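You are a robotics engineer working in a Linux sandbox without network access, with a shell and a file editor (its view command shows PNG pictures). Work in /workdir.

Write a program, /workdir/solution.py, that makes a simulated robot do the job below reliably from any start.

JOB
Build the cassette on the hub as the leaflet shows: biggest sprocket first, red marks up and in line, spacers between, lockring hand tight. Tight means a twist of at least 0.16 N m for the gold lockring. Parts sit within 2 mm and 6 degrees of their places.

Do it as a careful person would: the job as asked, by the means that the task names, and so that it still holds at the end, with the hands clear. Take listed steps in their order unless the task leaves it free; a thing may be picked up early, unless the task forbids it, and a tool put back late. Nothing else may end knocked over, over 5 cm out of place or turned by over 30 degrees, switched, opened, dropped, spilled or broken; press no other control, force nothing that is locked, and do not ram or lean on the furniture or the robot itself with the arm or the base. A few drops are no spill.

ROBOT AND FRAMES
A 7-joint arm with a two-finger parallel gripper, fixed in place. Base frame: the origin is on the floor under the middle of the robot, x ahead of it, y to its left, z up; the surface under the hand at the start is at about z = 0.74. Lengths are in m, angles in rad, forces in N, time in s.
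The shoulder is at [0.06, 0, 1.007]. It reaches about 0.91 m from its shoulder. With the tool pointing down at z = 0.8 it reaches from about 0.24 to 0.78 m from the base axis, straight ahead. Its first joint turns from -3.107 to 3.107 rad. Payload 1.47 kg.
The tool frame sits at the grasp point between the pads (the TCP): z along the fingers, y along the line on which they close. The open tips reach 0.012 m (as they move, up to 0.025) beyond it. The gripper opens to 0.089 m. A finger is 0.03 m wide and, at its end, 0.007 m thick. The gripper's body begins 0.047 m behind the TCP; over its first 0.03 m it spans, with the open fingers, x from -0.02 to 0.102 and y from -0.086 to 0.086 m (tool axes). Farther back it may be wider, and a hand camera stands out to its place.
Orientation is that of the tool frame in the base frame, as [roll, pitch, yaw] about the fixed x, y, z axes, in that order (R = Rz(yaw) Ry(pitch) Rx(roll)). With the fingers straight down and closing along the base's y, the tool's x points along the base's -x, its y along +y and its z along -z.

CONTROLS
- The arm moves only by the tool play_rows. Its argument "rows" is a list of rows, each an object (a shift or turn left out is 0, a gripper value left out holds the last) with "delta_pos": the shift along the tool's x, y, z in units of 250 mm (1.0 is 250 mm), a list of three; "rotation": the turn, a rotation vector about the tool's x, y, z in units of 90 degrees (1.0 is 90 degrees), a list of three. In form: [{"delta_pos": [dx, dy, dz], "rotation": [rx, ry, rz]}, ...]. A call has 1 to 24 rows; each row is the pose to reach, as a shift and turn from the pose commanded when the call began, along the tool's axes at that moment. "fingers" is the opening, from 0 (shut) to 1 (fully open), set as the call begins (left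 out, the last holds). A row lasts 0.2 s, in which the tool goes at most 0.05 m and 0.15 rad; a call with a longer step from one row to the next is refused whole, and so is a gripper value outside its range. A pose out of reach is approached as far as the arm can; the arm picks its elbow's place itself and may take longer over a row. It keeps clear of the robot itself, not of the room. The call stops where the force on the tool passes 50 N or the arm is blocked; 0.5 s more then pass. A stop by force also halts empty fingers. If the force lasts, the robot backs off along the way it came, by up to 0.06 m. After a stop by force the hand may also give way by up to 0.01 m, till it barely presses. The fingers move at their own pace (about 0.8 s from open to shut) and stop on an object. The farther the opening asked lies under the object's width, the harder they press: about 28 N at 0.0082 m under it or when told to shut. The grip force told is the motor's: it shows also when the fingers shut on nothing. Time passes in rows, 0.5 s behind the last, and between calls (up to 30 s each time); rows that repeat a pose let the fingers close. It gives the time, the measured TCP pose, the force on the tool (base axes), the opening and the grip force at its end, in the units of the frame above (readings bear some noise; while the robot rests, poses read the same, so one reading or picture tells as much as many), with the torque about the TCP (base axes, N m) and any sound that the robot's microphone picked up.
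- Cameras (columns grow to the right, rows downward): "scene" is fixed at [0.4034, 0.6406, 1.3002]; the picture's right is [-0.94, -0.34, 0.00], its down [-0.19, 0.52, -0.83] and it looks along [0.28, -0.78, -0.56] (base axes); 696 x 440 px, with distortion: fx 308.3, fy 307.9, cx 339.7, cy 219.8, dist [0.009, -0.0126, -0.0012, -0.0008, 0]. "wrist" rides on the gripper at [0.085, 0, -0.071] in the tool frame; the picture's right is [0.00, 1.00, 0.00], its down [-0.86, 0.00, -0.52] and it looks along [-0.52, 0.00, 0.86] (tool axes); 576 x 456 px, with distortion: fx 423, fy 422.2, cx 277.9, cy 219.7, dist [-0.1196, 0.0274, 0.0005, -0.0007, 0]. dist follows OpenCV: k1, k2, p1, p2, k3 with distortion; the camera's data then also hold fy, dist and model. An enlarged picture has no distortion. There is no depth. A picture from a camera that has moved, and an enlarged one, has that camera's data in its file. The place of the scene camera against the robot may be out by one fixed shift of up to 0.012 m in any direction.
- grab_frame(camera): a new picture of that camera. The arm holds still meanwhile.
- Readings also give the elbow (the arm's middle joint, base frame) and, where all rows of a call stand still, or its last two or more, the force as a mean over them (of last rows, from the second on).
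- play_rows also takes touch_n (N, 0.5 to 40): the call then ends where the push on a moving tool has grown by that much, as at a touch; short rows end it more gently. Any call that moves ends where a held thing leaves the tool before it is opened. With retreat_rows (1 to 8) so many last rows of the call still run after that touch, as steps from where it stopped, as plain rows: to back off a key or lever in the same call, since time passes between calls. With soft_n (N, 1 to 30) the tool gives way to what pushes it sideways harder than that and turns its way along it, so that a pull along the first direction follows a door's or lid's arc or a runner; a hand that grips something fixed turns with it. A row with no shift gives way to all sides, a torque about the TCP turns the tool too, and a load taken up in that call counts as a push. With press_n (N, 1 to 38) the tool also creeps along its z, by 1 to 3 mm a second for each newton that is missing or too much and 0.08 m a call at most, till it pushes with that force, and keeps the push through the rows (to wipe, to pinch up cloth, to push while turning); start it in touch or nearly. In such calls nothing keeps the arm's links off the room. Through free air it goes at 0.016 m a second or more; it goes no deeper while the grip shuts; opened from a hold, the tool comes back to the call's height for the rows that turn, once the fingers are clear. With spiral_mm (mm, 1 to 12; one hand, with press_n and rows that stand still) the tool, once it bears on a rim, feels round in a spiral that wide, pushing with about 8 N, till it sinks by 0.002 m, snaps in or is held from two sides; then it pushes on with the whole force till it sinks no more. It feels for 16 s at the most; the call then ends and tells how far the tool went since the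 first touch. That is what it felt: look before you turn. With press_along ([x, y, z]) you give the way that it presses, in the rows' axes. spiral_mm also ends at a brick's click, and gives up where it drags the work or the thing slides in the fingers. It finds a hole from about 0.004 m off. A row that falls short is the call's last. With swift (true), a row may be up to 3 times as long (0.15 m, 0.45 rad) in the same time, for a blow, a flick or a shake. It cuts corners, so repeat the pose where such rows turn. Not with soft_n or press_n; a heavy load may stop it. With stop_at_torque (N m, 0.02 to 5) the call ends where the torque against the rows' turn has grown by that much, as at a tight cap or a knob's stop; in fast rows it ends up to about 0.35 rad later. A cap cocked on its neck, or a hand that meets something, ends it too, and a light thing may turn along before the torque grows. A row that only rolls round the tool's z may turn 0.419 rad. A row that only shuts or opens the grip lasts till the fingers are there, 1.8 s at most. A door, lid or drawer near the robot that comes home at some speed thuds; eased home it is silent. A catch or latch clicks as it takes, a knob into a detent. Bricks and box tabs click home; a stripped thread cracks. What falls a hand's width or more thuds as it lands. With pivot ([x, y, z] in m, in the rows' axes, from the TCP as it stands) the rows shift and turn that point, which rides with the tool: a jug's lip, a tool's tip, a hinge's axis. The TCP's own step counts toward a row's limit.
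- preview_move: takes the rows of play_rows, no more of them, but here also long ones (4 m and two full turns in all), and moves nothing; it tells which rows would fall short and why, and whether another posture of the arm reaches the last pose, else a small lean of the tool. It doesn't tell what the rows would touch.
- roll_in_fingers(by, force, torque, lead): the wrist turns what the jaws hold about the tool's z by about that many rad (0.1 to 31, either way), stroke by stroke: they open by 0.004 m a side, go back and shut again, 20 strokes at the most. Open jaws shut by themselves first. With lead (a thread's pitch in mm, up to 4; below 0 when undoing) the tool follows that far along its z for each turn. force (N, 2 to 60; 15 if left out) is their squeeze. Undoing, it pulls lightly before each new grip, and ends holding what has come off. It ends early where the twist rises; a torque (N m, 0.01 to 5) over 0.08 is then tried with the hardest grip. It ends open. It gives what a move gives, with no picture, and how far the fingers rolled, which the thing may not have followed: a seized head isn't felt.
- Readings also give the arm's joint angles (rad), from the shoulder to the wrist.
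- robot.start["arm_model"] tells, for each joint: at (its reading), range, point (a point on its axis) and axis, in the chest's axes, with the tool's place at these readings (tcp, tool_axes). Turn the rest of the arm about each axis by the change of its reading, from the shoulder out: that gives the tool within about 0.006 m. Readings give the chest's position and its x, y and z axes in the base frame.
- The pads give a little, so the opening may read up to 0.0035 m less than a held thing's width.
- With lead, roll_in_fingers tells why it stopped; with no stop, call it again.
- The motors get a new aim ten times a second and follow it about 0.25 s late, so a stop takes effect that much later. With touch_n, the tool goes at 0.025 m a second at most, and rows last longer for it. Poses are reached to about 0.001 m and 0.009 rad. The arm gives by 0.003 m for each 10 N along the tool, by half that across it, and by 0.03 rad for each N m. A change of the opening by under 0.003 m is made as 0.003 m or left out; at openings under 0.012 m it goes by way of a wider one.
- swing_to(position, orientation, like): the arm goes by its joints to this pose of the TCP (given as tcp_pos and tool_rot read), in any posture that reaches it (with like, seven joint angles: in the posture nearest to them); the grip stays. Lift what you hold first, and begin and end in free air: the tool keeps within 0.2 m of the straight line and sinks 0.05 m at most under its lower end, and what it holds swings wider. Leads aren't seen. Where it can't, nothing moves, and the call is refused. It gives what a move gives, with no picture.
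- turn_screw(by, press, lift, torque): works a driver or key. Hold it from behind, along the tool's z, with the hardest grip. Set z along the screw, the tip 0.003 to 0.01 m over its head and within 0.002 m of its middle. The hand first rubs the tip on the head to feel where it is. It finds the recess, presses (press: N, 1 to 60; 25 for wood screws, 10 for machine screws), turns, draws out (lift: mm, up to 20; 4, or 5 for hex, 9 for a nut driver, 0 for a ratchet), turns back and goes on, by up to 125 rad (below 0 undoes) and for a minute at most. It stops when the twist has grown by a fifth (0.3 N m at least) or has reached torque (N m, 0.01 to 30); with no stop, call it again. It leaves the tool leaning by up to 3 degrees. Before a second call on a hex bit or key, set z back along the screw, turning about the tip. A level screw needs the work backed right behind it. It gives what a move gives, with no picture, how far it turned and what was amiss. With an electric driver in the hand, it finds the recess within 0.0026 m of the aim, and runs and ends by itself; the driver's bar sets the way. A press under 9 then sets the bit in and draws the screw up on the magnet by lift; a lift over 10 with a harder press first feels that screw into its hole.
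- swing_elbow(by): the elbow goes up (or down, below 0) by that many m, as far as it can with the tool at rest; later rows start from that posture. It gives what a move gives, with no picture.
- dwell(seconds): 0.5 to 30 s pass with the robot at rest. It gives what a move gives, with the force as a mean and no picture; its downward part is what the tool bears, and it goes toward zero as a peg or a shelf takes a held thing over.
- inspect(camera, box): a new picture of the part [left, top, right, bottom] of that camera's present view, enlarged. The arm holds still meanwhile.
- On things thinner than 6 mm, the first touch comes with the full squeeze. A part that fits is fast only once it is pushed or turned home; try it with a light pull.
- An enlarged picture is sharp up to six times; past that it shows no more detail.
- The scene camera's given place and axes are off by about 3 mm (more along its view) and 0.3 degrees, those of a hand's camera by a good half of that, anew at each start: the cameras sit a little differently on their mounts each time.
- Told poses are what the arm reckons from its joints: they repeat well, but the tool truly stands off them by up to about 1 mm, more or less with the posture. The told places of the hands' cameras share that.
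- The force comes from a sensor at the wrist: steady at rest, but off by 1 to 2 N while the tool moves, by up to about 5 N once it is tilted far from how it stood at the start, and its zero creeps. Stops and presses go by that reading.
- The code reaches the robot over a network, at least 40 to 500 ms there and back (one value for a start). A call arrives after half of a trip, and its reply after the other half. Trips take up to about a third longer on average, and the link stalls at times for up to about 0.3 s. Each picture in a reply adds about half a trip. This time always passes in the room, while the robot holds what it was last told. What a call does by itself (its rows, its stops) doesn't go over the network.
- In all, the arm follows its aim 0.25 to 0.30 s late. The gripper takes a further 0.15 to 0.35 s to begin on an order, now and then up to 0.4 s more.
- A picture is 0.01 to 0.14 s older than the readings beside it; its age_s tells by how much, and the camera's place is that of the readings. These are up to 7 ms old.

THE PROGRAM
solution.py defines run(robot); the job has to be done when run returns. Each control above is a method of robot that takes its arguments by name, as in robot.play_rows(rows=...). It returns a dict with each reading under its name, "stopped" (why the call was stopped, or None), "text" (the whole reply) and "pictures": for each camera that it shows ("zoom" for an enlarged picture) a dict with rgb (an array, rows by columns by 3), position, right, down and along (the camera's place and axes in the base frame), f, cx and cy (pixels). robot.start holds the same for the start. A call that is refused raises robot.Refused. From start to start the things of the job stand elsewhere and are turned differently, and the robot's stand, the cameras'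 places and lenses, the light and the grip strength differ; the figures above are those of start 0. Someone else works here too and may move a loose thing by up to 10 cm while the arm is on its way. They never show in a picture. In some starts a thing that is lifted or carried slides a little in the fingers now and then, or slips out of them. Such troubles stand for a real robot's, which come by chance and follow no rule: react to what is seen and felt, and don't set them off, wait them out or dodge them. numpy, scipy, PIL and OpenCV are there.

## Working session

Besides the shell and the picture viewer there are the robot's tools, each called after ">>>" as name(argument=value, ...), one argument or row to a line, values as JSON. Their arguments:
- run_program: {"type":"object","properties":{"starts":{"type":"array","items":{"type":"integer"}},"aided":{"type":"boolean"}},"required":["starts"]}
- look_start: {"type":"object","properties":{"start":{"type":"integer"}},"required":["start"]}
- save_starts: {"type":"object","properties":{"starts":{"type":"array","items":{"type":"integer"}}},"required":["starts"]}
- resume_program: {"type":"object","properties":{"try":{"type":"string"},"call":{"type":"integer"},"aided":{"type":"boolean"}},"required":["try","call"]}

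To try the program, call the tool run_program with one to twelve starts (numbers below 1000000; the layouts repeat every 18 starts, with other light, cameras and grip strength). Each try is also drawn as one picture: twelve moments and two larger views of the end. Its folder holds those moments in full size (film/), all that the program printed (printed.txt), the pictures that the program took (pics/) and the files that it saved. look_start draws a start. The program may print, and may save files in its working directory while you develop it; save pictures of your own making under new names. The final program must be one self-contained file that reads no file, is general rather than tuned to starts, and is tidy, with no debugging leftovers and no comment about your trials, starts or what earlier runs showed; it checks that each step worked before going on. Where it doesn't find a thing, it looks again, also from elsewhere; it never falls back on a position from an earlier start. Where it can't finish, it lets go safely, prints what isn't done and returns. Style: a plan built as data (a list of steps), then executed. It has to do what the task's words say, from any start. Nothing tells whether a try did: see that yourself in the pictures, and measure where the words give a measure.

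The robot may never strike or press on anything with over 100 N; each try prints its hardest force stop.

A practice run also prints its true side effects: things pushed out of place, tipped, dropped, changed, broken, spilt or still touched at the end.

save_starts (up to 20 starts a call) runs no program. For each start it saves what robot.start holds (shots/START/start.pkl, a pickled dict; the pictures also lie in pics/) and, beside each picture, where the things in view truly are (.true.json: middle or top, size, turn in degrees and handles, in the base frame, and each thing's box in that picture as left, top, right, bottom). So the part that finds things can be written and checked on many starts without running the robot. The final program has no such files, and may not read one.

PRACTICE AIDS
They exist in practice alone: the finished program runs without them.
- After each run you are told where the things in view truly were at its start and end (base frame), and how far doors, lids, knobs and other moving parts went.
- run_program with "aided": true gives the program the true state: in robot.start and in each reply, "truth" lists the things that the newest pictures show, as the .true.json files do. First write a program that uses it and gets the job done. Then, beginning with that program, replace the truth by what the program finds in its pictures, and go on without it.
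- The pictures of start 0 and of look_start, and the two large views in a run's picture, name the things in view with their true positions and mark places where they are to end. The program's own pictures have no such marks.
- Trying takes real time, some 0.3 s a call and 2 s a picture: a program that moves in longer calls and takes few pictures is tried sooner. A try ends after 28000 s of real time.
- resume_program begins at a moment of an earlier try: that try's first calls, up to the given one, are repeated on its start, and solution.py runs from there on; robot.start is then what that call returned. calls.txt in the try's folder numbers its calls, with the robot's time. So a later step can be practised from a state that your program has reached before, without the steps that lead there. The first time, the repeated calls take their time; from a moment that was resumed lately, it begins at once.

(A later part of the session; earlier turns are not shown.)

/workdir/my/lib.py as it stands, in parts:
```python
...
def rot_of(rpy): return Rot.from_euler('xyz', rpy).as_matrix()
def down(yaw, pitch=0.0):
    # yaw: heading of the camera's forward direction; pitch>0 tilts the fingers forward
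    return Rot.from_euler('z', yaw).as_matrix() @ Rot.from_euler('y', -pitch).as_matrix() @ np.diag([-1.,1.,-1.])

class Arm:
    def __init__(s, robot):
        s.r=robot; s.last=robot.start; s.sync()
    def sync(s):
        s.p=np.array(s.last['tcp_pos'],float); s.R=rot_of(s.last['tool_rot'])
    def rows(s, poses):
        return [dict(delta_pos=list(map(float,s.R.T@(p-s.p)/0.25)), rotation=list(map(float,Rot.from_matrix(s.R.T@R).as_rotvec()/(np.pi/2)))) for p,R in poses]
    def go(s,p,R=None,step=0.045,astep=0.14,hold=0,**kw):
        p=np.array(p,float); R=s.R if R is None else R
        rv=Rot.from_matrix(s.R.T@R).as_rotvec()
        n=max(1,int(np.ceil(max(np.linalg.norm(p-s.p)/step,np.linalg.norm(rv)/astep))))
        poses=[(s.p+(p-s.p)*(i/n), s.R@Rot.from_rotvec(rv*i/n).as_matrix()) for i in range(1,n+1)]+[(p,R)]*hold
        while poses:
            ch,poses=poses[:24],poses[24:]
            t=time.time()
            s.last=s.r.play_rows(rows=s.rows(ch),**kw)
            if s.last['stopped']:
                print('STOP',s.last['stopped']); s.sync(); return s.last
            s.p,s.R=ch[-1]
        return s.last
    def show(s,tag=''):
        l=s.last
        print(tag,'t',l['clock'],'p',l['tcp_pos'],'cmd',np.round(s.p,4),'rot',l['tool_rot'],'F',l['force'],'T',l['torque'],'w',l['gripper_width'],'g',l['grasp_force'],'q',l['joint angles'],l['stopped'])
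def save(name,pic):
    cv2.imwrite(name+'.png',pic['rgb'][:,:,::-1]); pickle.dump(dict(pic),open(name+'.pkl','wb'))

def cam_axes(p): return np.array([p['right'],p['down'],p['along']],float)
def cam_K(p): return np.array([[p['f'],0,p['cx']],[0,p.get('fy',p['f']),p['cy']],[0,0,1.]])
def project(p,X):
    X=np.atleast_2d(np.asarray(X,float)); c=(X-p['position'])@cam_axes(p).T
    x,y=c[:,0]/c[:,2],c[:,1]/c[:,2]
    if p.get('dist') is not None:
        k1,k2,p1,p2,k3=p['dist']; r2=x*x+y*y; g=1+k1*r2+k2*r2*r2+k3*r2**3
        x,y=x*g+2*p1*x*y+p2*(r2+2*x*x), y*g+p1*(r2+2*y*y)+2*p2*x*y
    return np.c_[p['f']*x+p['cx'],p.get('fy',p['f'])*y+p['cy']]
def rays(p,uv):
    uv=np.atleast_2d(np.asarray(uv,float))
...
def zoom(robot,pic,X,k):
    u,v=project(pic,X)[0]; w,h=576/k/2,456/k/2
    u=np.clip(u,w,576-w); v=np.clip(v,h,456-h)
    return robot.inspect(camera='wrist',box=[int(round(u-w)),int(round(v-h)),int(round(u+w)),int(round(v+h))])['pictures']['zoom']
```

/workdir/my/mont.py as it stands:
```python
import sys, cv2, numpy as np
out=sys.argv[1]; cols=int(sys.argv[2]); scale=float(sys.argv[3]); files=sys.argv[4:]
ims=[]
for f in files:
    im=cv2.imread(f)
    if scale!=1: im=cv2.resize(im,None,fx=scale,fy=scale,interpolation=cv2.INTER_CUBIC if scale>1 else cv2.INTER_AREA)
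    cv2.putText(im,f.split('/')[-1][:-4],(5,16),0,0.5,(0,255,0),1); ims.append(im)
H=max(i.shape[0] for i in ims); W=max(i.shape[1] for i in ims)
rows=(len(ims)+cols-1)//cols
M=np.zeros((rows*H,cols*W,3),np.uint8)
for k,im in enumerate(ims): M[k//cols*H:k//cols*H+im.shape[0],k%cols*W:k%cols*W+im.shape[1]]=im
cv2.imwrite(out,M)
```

>>> run_program(
  starts=[0],
)

```text
start 0: the program ran to its end; ended at 84 s after 61 calls; force stops 0; side effects: none; picture: runs/004_start0/film.png
truly, at the start (base frame, m): twenty-one tooth sprocket middle [0.326, 0.022, 0.777], turned -108.0 degrees; blue spacer middle [0.298, -0.326, 0.771], turned -85.0 degrees; nineteen tooth sprocket middle [0.32, -0.092, 0.777], turned -105.0 degrees; blue spacer middle [0.304, -0.389, 0.771], turned -85.0 degrees; seventeen tooth sprocket middle [0.316, -0.194, 0.777], turned -69.0 degrees; blue spacer middle [0.31, -0.453, 0.771], turned -85.0 degrees; sixteen tooth sprocket middle [0.438, 0.022, 0.777], turned -120.0 degrees; blue spacer middle [0.362, -0.32, 0.771], turned -85.0 degrees; fifteen tooth sprocket middle [0.426, -0.078, 0.777], turned -84.0 degrees; blue spacer middle [0.368, -0.383, 0.771], turned -85.0 degrees; fourteen tooth sprocket middle [0.418, -0.18, 0.777], turned -75.0 degrees; blue spacer middle [0.374, -0.447, 0.771], turned -85.0 degrees; thirteen tooth sprocket middle [0.532, 0.012, 0.777], turned -113.0 degrees; blue spacer middle [0.426, -0.314, 0.771], turned -85.0 degrees; twelve tooth sprocket middle [0.522, -0.084, 0.777], turned -122.0 degrees; blue spacer middle [0.432, -0.377, 0.771], turned -85.0 degrees
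truly, at the end (base frame, m): twenty-one tooth sprocket middle [0.326, 0.022, 0.777], turned -108.0 degrees; blue spacer middle [0.298, -0.326, 0.771], turned -85.0 degrees; nineteen tooth sprocket middle [0.32, -0.092, 0.777], turned -105.0 degrees; blue spacer middle [0.304, -0.389, 0.771], turned -85.0 degrees; seventeen tooth sprocket middle [0.316, -0.194, 0.777], turned -69.0 degrees; blue spacer middle [0.31, -0.453, 0.771], turned -85.0 degrees; sixteen tooth sprocket middle [0.438, 0.022, 0.777], turned -120.0 degrees; blue spacer middle [0.362, -0.32, 0.771], turned -85.0 degrees; fifteen tooth sprocket middle [0.426, -0.078, 0.777], turned -84.0 degrees; blue spacer middle [0.368, -0.383, 0.771], turned -85.0 degrees; fourteen tooth sprocket middle [0.418, -0.18, 0.777], turned -75.0 degrees; blue spacer middle [0.374, -0.447, 0.771], turned -85.0 degrees; thirteen tooth sprocket middle [0.532, 0.012, 0.777], turned -113.0 degrees; blue spacer middle [0.426, -0.314, 0.771], turned -85.0 degrees; twelve tooth sprocket middle [0.522, -0.084, 0.777], turned -122.0 degrees; blue spacer middle [0.432, -0.377, 0.771], turned -85.0 degrees
hubtop t 11.6 p [0.5771, -0.3143, 0.9312] cmd [ 0.5889 -0.339   0.9209] rot [-3.14, -0.356, 3.14] F [0.2, -0.1, -0.3] T [0.0, 0.04, 0.0] w 0.0888 g 0.0 q [-0.347, 0.887, -0.288, 0.833, 0.033, 1.747, 2.578] None
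hub60 t 18.8 p [0.522, -0.3142, 0.9398] cmd [ 0.5358 -0.339   0.9402] rot [3.14, 0.167, -3.14] F [0.1, 0.1, 0.3] T [-0.02, 0.02, -0.01] w 0.0888 g 0.0 q [-0.288, 0.239, -0.372, 1.878, 0.237, 0.922, 2.361] None
hub25 t 24.5 p [0.4416, -0.2827, 0.9165] cmd [ 0.4514 -0.3073  0.9298] rot [3.075, 0.752, 2.803] F [-0.2, -0.1, 0.2] T [-0.01, 0.02, 0.0] w 0.0888 g 0.1 q [0.496, -0.346, -1.065, 2.613, 1.009, -0.024, 1.782] None
hub45 t 30.5 p [0.5192, -0.2626, 0.9466] cmd [ 0.5337 -0.2867  0.947 ] rot [2.979, 0.302, 1.901] F [0.3, 0.1, 0.1] T [-0.02, 0.05, -0.02] w 0.0888 g 0.1 q [-2.297, -1.269, 1.314, 2.093, 1.365, 1.344, 3.044] None
lock89 t 37.7 p [0.4916, -0.4051, 0.8322] cmd [ 0.4692 -0.44    0.8282] rot [-3.121, -0.218, 3.018] F [0.1, 0.0, -0.2] T [0.01, 0.02, 0.0] w 0.0888 g 0.1 q [-3.06, -1.354, 1.634, 1.361, 1.138, 1.625, 1.988] None
lock35 t 44.0 p [0.3816, -0.3921, 0.8604] cmd [ 0.3688 -0.44    0.8811] rot [-3.119, 0.478, 3.037] F [-0.1, 0.2, 0.1] T [-0.04, 0.01, -0.03] w 0.0888 g 0.1 q [-2.779, -0.927, 1.581, 2.248, 1.553, 1.246, 1.293] None
sp t 50.2 p [0.4883, -0.3415, 0.8406] cmd [ 0.4622 -0.377   0.8392] rot [-3.123, -0.222, 3.023] F [-0.2, 0.2, -0.1] T [-0.04, -0.01, 0.01] w 0.0888 g 0.1 q [-2.843, -1.251, 1.665, 1.583, 1.04, 1.555, 2.014] None
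sp35 t 58.1 p [0.3065, -0.1884, 0.9455] cmd [ 0.2827 -0.2371  0.8781] rot [2.943, 0.434, 1.649] F [0.4, 0.1, -0.3] T [-0.04, 0.04, -0.02] w 0.0888 g 0.0 q [-1.95, -2.023, 0.935, 2.833, 1.358, 1.778, 3.056] None
s21 t 66.6 p [0.3813, 0.0708, 0.9299] cmd [0.3501 0.022  0.8476] rot [3.135, -0.188, 3.133] F [0.0, 0.2, 0.0] T [-0.04, 0.01, 0.0] w 0.0888 g 0.1 q [-1.567, -1.552, 1.073, 2.285, 1.072, 2.063, 2.313] None
s11 t 74.8 p [0.5716, -0.134, 0.9614] cmd [ 0.5462 -0.18    0.8452] rot [3.137, -0.274, 3.131] F [0.4, 0.1, 0.2] T [-0.02, 0.05, 0.0] w 0.0888 g 0.0 q [-2.524, -1.147, 1.494, 1.372, 0.963, 1.915, 2.302] None
s11s t 82.9 p [0.4106, -0.1328, 0.9783] cmd [ 0.3908 -0.18    0.8908] rot [3.137, 0.685, 3.128] F [0.0, 0.2, 0.0] T [-0.03, 0.02, -0.03] w 0.0888 g 0.0 q [-1.674, -1.321, 0.874, 2.768, 1.515, 1.45, 1.719] None
```

```bash
cd /workdir; R=runs/004_start0; python3 my/mont.py my/m.png 3 1 $R/hubtopz.png $R/hub60z.png $R/hub25z.png $R/hub45z.png $R/lock89z.png $R/lock35z.png $R/spz.png $R/sp35z.png $R/s21z.png $R/s11z.png $R/s11sz.png $R/hubtop.png;  python3 - <<'EOF'
import cv2,numpy as np
R='runs/004_start0/'
ims=[cv2.imread(R+f'leaf{i}.png') for i in range(4)]
M=np.vstack([np.hstack(ims[:2]),np.hstack(ims[2:])])
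cv2.imwrite('my/leaf.png',cv2.resize(M[::-1,::-1],None,fx=1.4,fy=1.4,interpolation=cv2.INTER_CUBIC))
EOF
cat $R/calls.txt | head -20
```

```text
1 1.7 s play_rows
2 2.1 s grab_frame
3 2.6 s inspect
4 3.2 s inspect
5 3.8 s inspect
6 4.3 s inspect
7 5.6 s play_rows
8 10.1 s play_rows
9 11.6 s play_rows
10 11.9 s grab_frame
11 12.4 s inspect
12 14.7 s play_rows
13 17.3 s play_rows
14 18.8 s play_rows
15 19.1 s grab_frame
16 19.6 s inspect
17 21.1 s play_rows
18 23.2 s play_rows
19 24.5 s play_rows
20 24.8 s grab_frame
```

View /workdir/my/m.png

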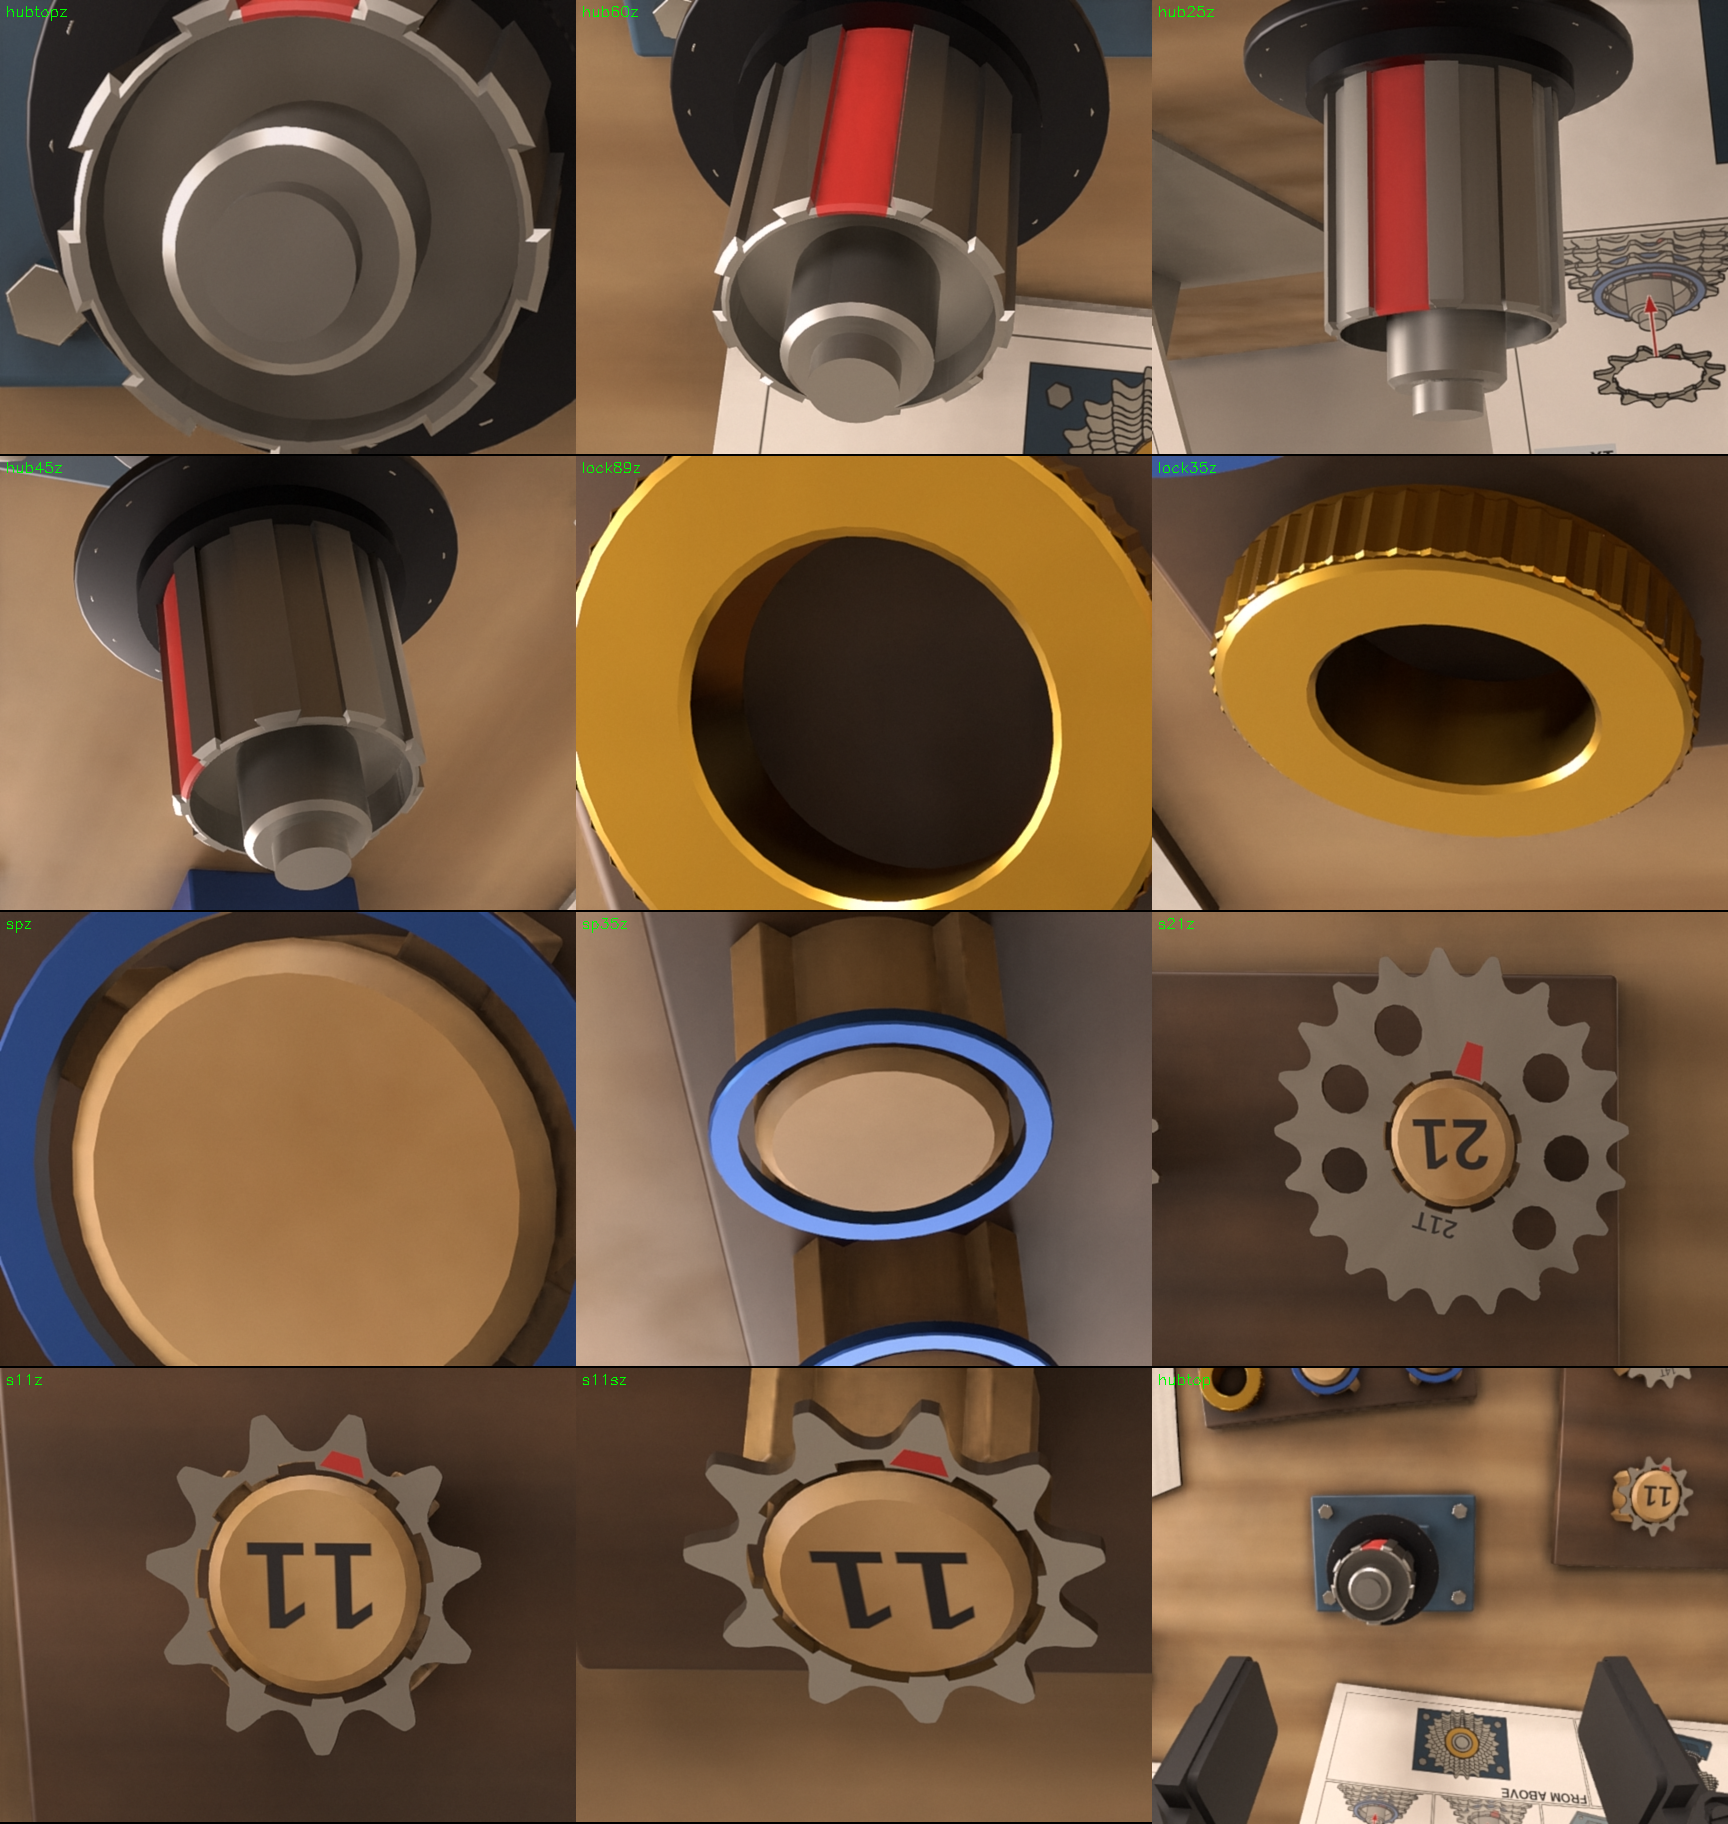

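View /workdir/my/leaf.png

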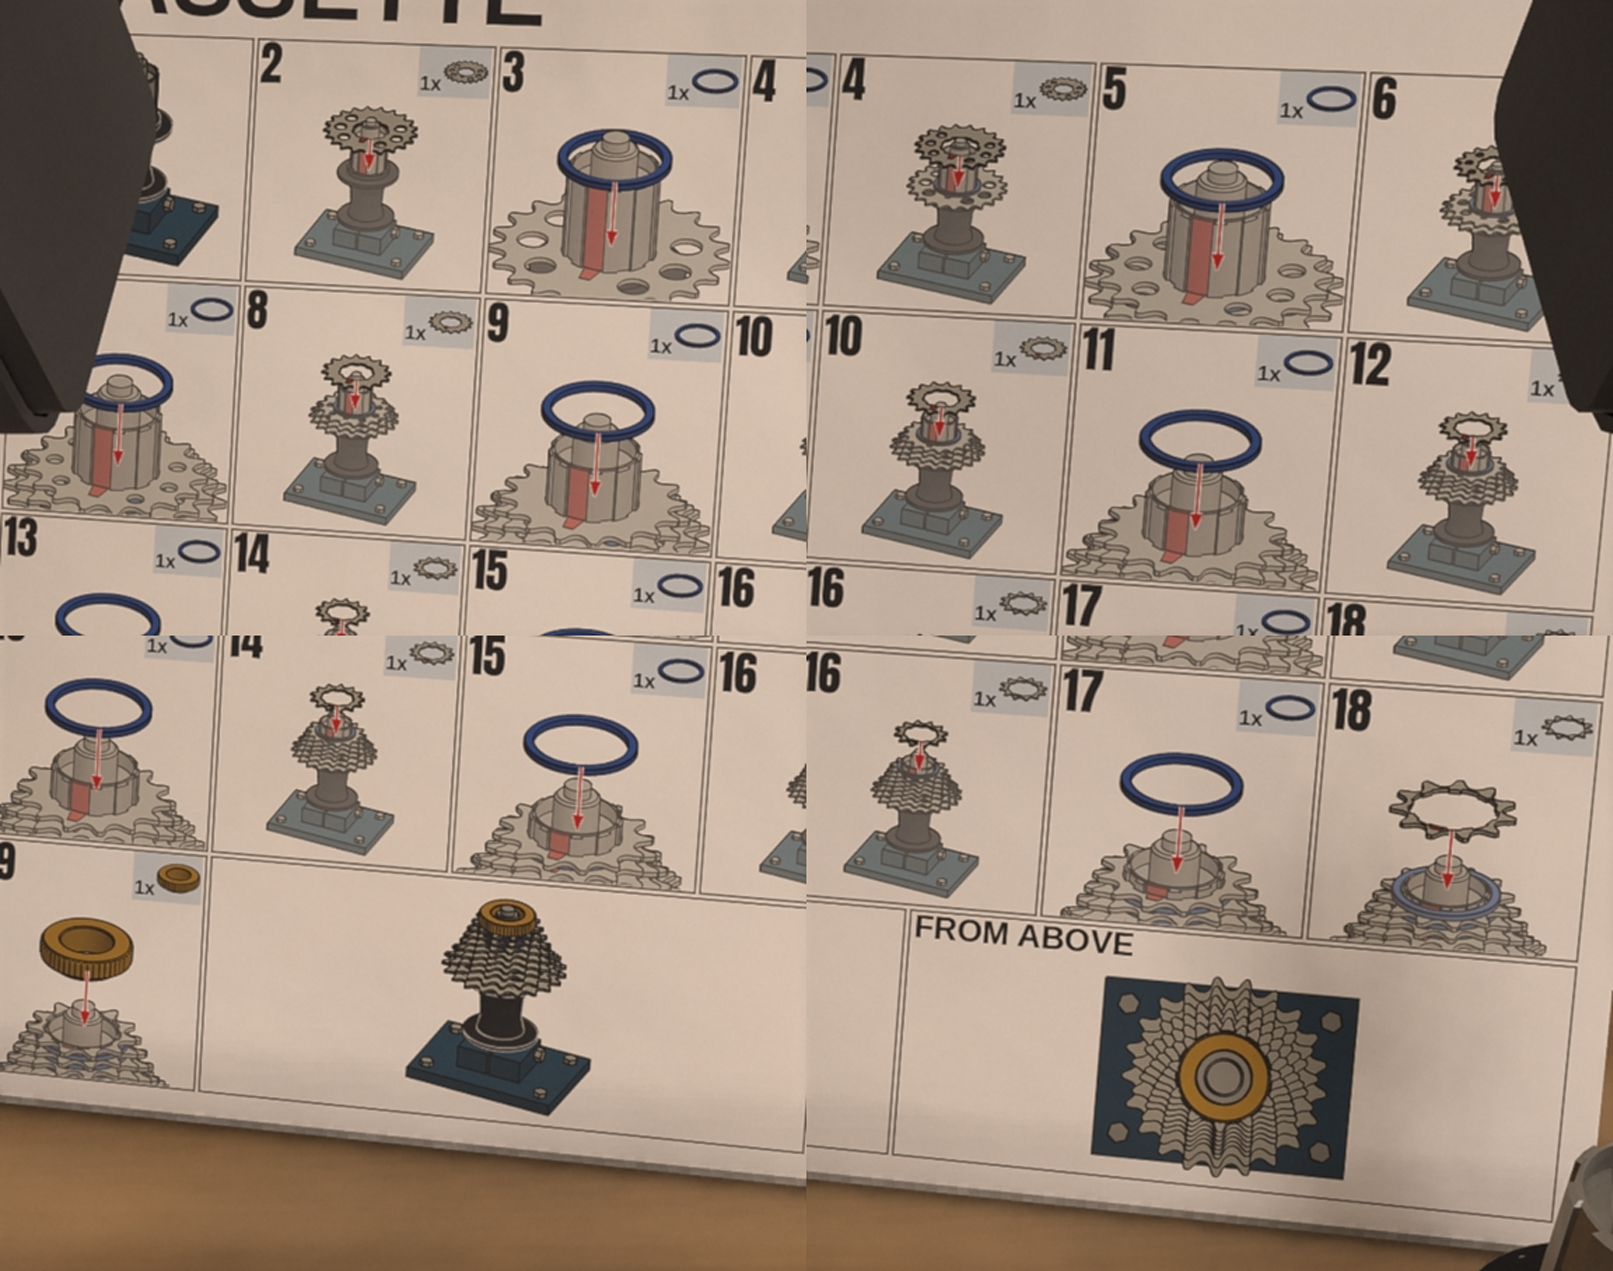

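```bash
cd /workdir; python3 - <<'EOF'
s=open('my/lib.py').read()
i=s.index('class Arm'); j=s.index('def save(')
s=s[:i]+'''class Arm:
    def __init__(s, robot):
        s.r=robot; s.take(robot.start)
    def take(s,l):
        s.last=l; s.p=np.array(l['tcp_pos'],float); s.R=rot_of(l['tool_rot']); return l
    def rows(s, poses):
        return [dict(delta_pos=list(map(float,s.R.T@(p-s.p)/0.25)), rotation=list(map(float,Rot.from_matrix(s.R.T@R).as_rotvec()/(np.pi/2)))) for p,R in poses]
    def go(s,p,R=None,step=0.045,astep=0.14,hold=0,**kw):
        p=np.array(p,float); R=s.R if R is None else R
        while True:
            rv=Rot.from_matrix(s.R.T@R).as_rotvec()
            n=max(1,int(np.ceil(max(np.linalg.norm(p-s.p)/step,np.linalg.norm(rv)/astep))))
            poses=[(s.p+(p-s.p)*(i/n), s.R@Rot.from_rotvec(rv*i/n).as_matrix()) for i in range(1,n+1)]+[(p,R)]*hold
            s.take(s.r.play_rows(rows=s.rows(poses[:24]),**kw))
            ex=s.extra()
            if ex: print('   note:',ex)
            if s.last['stopped'] or len(poses)<=24: return s.last
    def shift(s,d,n=1,hold=0,turn=0,**kw):
        poses=[(s.p+np.array(d)*(i/n),Rot.from_euler('z',turn*i/n).as_matrix()@s.R) for i in range(1,n+1)]
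        s.take(s.r.play_rows(rows=s.rows(poses+[poses[-1]]*hold),**kw))
        ex=s.extra()
        if ex: print('   note:',ex)
        return s.last
    def extra(s):
        known=('clock','tcp_pos','tool_rot','force:','torque','gripper_width','grasp_force','joint angles','elbow','joints allow','chest')
        return [x for x in s.last['text'].split('\\n') if not x.startswith(known)]
    def swing(s,p,h):
        az=np.arctan2(p[1],p[0]-0.06); q7=(az-h)%(2*np.pi)-np.pi
        s.take(s.r.swing_to(position=list(map(float,p)),orientation=list(map(float,Rot.from_matrix(down(h)).as_euler('xyz'))),like=[float(az),0.1,0,1.8,0,1.2,float(q7)]))
    def grip(s,w,n=1):
        s.take(s.r.play_rows(rows=[dict(delta_pos=[0,0,0])]*n,fingers=float(w)))
    def show(s,tag=''):
        l=s.last
        print(tag,'t',l['clock'],'p',l['tcp_pos'],'rot',l['tool_rot'],'F',l['force'],'T',l['torque'],'w',l['gripper_width'],'g',l['grasp_force'],'q',l['joint angles'],l['stopped'])
'''+s[j:]
open('my/lib.py','w').write(s)
EOF
cat > my/e3.py <<'EOF'
def run(robot):
    a=Arm(robot)
    def shot(name,X,k):
        pic=robot.grab_frame(camera='wrist')['pictures']['wrist']; save(name,pic)
        z=zoom(robot,pic,X,k); save(name+'z',z); a.show(name)
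    h=-np.pi/2
    a.swing([0.45,-0.2,1.05],h); a.show('swing'); print(a.last['text'])
    R=down(h)
    hub=np.array([0.554,-0.339,0.85])
    f=np.array([np.cos(h),np.sin(h),0]); l=np.array([-np.sin(h),np.cos(h),0])
    for i,(df,dl,dz,k) in enumerate([(0.08,0,0.07,4),(0.0,0,0.05,3.5),(0.04,0.05,0.07,4),(0.04,-0.05,0.07,4),(0.06,0,0.035,3),(0.0,0,0.028,3)]):
        p=hub+f*df+l*dl+[0,0,dz]
        a.go(p,R); a.show(f'  aim {p}')
        shot(f'hub{i}',hub,k)
    p=a.p.copy()
    for d in [0.0002,0.0002,0.0002,-0.0002,-0.0002,-0.0002,0.0005,-0.0005,0.001,-0.001]:
        a.shift([d,0,0]); print(d,a.p-p,a.last['tool_rot'])
    for d in [0.0002,0.0002,-0.0002,-0.0002,0.0005,-0.0005]:
        a.shift([0,d,0]); print(d,a.p-p,a.last['tool_rot'])
    for d in [0.003,0.003,-0.003,-0.003,0.01,-0.01]:
        a.shift([0,0,0],turn=d); print(d,a.p-p,a.last['tool_rot'])
    a.take(robot.dwell(seconds=1)); a.show('dwell')
    a.go(a.p+[0,0,0.05],R)
    for nm,X,k in [('lock',[0.439,-0.440,0.76],4),('sp',[0.362,-0.32,0.771],3.5),('s11',[0.516,-0.18,0.777],3.2),('s15',[0.426,-0.078,0.777],2.4),('s21',[0.326,0.022,0.777],1.8)]:
        X=np.array(X)
        a.go([a.p[0],a.p[1],0.92],R); a.go([X[0],X[1],0.92],R)
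        for i,(df,dl,dz) in enumerate([(0.05,0,0.07),(-0.02,0,0.06),(0.02,0.04,0.07)]):
            a.go(X+f*df+l*dl*(-1 if nm in('lock','sp') else 1)+[0,0,dz],R)
            shot(f'{nm}{i}',X,k)
    # finger tip reach, felt on the bench
    a.go([0.42,0.17,0.86],R); a.go([0.42,0.17,0.78],R)
    for w in [1.0,0.9,0.8,0.7,0.6,0.5,0.45,0.35,0.0]:
        a.grip(w); a.show(f'grip {w}')
        pic=robot.grab_frame(camera='wrist')['pictures']['wrist']; save(f'fing{int(w*100)}',pic)
        a.go([0.42,0.17,0.745],R,step=0.0015,touch_n=3); a.show(' touch')
        a.take(robot.dwell(seconds=0.5)); a.show(' dwell')
        a.go([0.42,0.17,0.775],R)
EOF
cat my/lib.py my/e3.py > solution.py
```

```text
(no output)
```

>>> run_program(
  starts=[0],
)

```text
start 0: the program ran to its end; ended at 192 s after 145 calls; force stops 0; side effects: none; picture: runs/005_start0/film.png
truly, at the start (base frame, m): twenty-one tooth sprocket middle [0.326, 0.022, 0.777], turned -108.0 degrees; blue spacer middle [0.298, -0.326, 0.771], turned -85.0 degrees; nineteen tooth sprocket middle [0.32, -0.092, 0.777], turned -105.0 degrees; blue spacer middle [0.304, -0.389, 0.771], turned -85.0 degrees; seventeen tooth sprocket middle [0.316, -0.194, 0.777], turned -69.0 degrees; blue spacer middle [0.31, -0.453, 0.771], turned -85.0 degrees; sixteen tooth sprocket middle [0.438, 0.022, 0.777], turned -120.0 degrees; blue spacer middle [0.362, -0.32, 0.771], turned -85.0 degrees; fifteen tooth sprocket middle [0.426, -0.078, 0.777], turned -84.0 degrees; blue spacer middle [0.368, -0.383, 0.771], turned -85.0 degrees; fourteen tooth sprocket middle [0.418, -0.18, 0.777], turned -75.0 degrees; blue spacer middle [0.374, -0.447, 0.771], turned -85.0 degrees; thirteen tooth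 sprocket middle [0.532, 0.012, 0.777], turned -113.0 degrees; blue spacer middle [0.426, -0.314, 0.771], turned -85.0 degrees; twelve tooth sprocket middle [0.522, -0.084, 0.777], turned -122.0 degrees; blue spacer middle [0.432, -0.377, 0.771], turned -85.0 degrees
truly, at the end (base frame, m): twenty-one tooth sprocket middle [0.326, 0.022, 0.777], turned -108.0 degrees; nineteen tooth sprocket middle [0.32, -0.092, 0.777], turned -105.0 degrees; thirteen tooth sprocket middle [0.532, 0.012, 0.777], turned -113.0 degrees; twelve tooth sprocket middle [0.522, -0.084, 0.777], turned -122.0 degrees; eleven tooth sprocket middle [0.512, -0.178, 0.777], turned -107.0 degrees; round magnet middle [0.532, 0.145, 0.751], turned -90.0 degrees; yellow sponge middle [0.537, 0.2, 0.767], turned -76.0 degrees; orange filler cap middle [0.537, 0.09, 0.746], turned -90.0 degrees; front orange clip middle [0.532, 0.316, 0.776], turned to 80.0 degrees (shut 0.0, open 80.0); clear cleaner lid middle [0.617, 0.135, 0.758], turned -87.0 degrees; blue cleaner tub middle [0.561, 0.325, 0.764], turned -90.0 degrees; back orange clip middle [0.612, 0.316, 0.776], turned to 80.0 degrees (shut 0.0, open 80.0); sprocket board middle [0.422, -0.084, 0.76], turned -91.0 degrees; brush wheel middle [0.537, 0.46, 0.756], turned -75.0 degrees; brush wheel middle [0.617, 0.45, 0.756], turned -84.0 degrees; paddle wheel middle [0.612, 0.515, 0.756], turned -100.0 degrees
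truly, parts that move: front orange clip turns from 0 (shut) to 80 (open) degrees: 80 at the start, 80 to 80 on the way, 80 at the end; back orange clip turns from 0 (shut) to 80 (open) degrees: 80 at the start, 80 to 80 on the way, 80 at the end
[0.1, 0.1, -0.2] T [-0.01, 0.02, -0.02] w 0.04 g 0.1 q [-0.131, 0.175, 0.548, 2.51, -0.19, 0.489, -0.991] None
   note: ["stopped in row 11: the force on the tool changed by as much as was asked; the commanded pose now lies on the row's line, as far along as the tool got"]
 touch t 173.4 p [0.4202, 0.1703, 0.7628] rot [-3.141, -0.002, 1.571] F [0.1, 0.4, 0.4] T [-0.04, 0.03, -0.01] w 0.04 g 0.2 q [-0.113, 0.215, 0.524, 2.51, -0.241, 0.456, -0.953] stopped in row 11: the force on the tool changed by as much as was asked; the commanded pose now lies on the row's line, as far along as the tool got
 dwell t 174.7 p [0.4203, 0.1702, 0.7628] rot [-3.141, -0.002, 1.571] F [0.0, 0.3, 0.2] T [-0.05, 0.03, -0.01] w 0.04 g 0.2 q [-0.113, 0.215, 0.524, 2.51, -0.241, 0.456, -0.953] None
grip 0.35 t 178.1 p [0.4187, 0.1694, 0.7742] rot [3.138, 0.007, 1.571] F [0.0, 0.3, -0.2] T [-0.05, 0.0, -0.01] w 0.0307 g 0.1 q [-0.122, 0.171, 0.543, 2.515, -0.204, 0.489, -0.976] None
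   note: ["stopped in row 9: the force on the tool changed by as much as was asked; the commanded pose now lies on the row's line, as far along as the tool got"]
 touch t 181.4 p [0.4195, 0.1703, 0.7635] rot [3.14, 0.007, 1.571] F [0.0, 0.2, 0.4] T [-0.05, 0.04, 0.0] w 0.0307 g 0.1 q [-0.106, 0.211, 0.52, 2.51, -0.251, 0.461, -0.941] stopped in row 9: the force on the tool changed by as much as was asked; the commanded pose now lies on the row's line, as far along as the tool got
 dwell t 182.8 p [0.4195, 0.1703, 0.7635] rot [3.138, 0.007, 1.571] F [0.0, 0.4, 0.3] T [-0.06, 0.02, 0.0] w 0.0307 g 0.1 q [-0.106, 0.211, 0.52, 2.51, -0.251, 0.461, -0.939] None
grip 0.0 t 185.6 p [0.4196, 0.1694, 0.7747] rot [-3.138, -0.007, 1.571] F [0.2, 0.0, -0.2] T [-0.01, 0.03, -0.02] w 0.0 g 23.1 q [-0.136, 0.173, 0.552, 2.512, -0.178, 0.489, -1.005] None
   note: ["stopped in row 10: the force on the tool changed by as much as was asked; the commanded pose now lies on the row's line, as far along as the tool got"]
 touch t 189.1 p [0.42, 0.1695, 0.7629] rot [-3.138, -0.007, 1.571] F [-0.1, 0.4, 0.2] T [-0.04, -0.03, -0.01] w 0.0 g 22.7 q [-0.119, 0.213, 0.527, 2.512, -0.227, 0.456, -0.969] stopped in row 10: the force on the tool changed by as much as was asked; the commanded pose now lies on the row's line, as far along as the tool got
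 dwell t 190.4 p [0.4199, 0.1694, 0.7629] rot [-3.138, -0.007, 1.571] F [0.1, 0.2, 0.2] T [-0.04, 0.01, -0.01] w 0.0 g 22.7 q [-0.119, 0.213, 0.527, 2.512, -0.227, 0.456, -0.969] None
```

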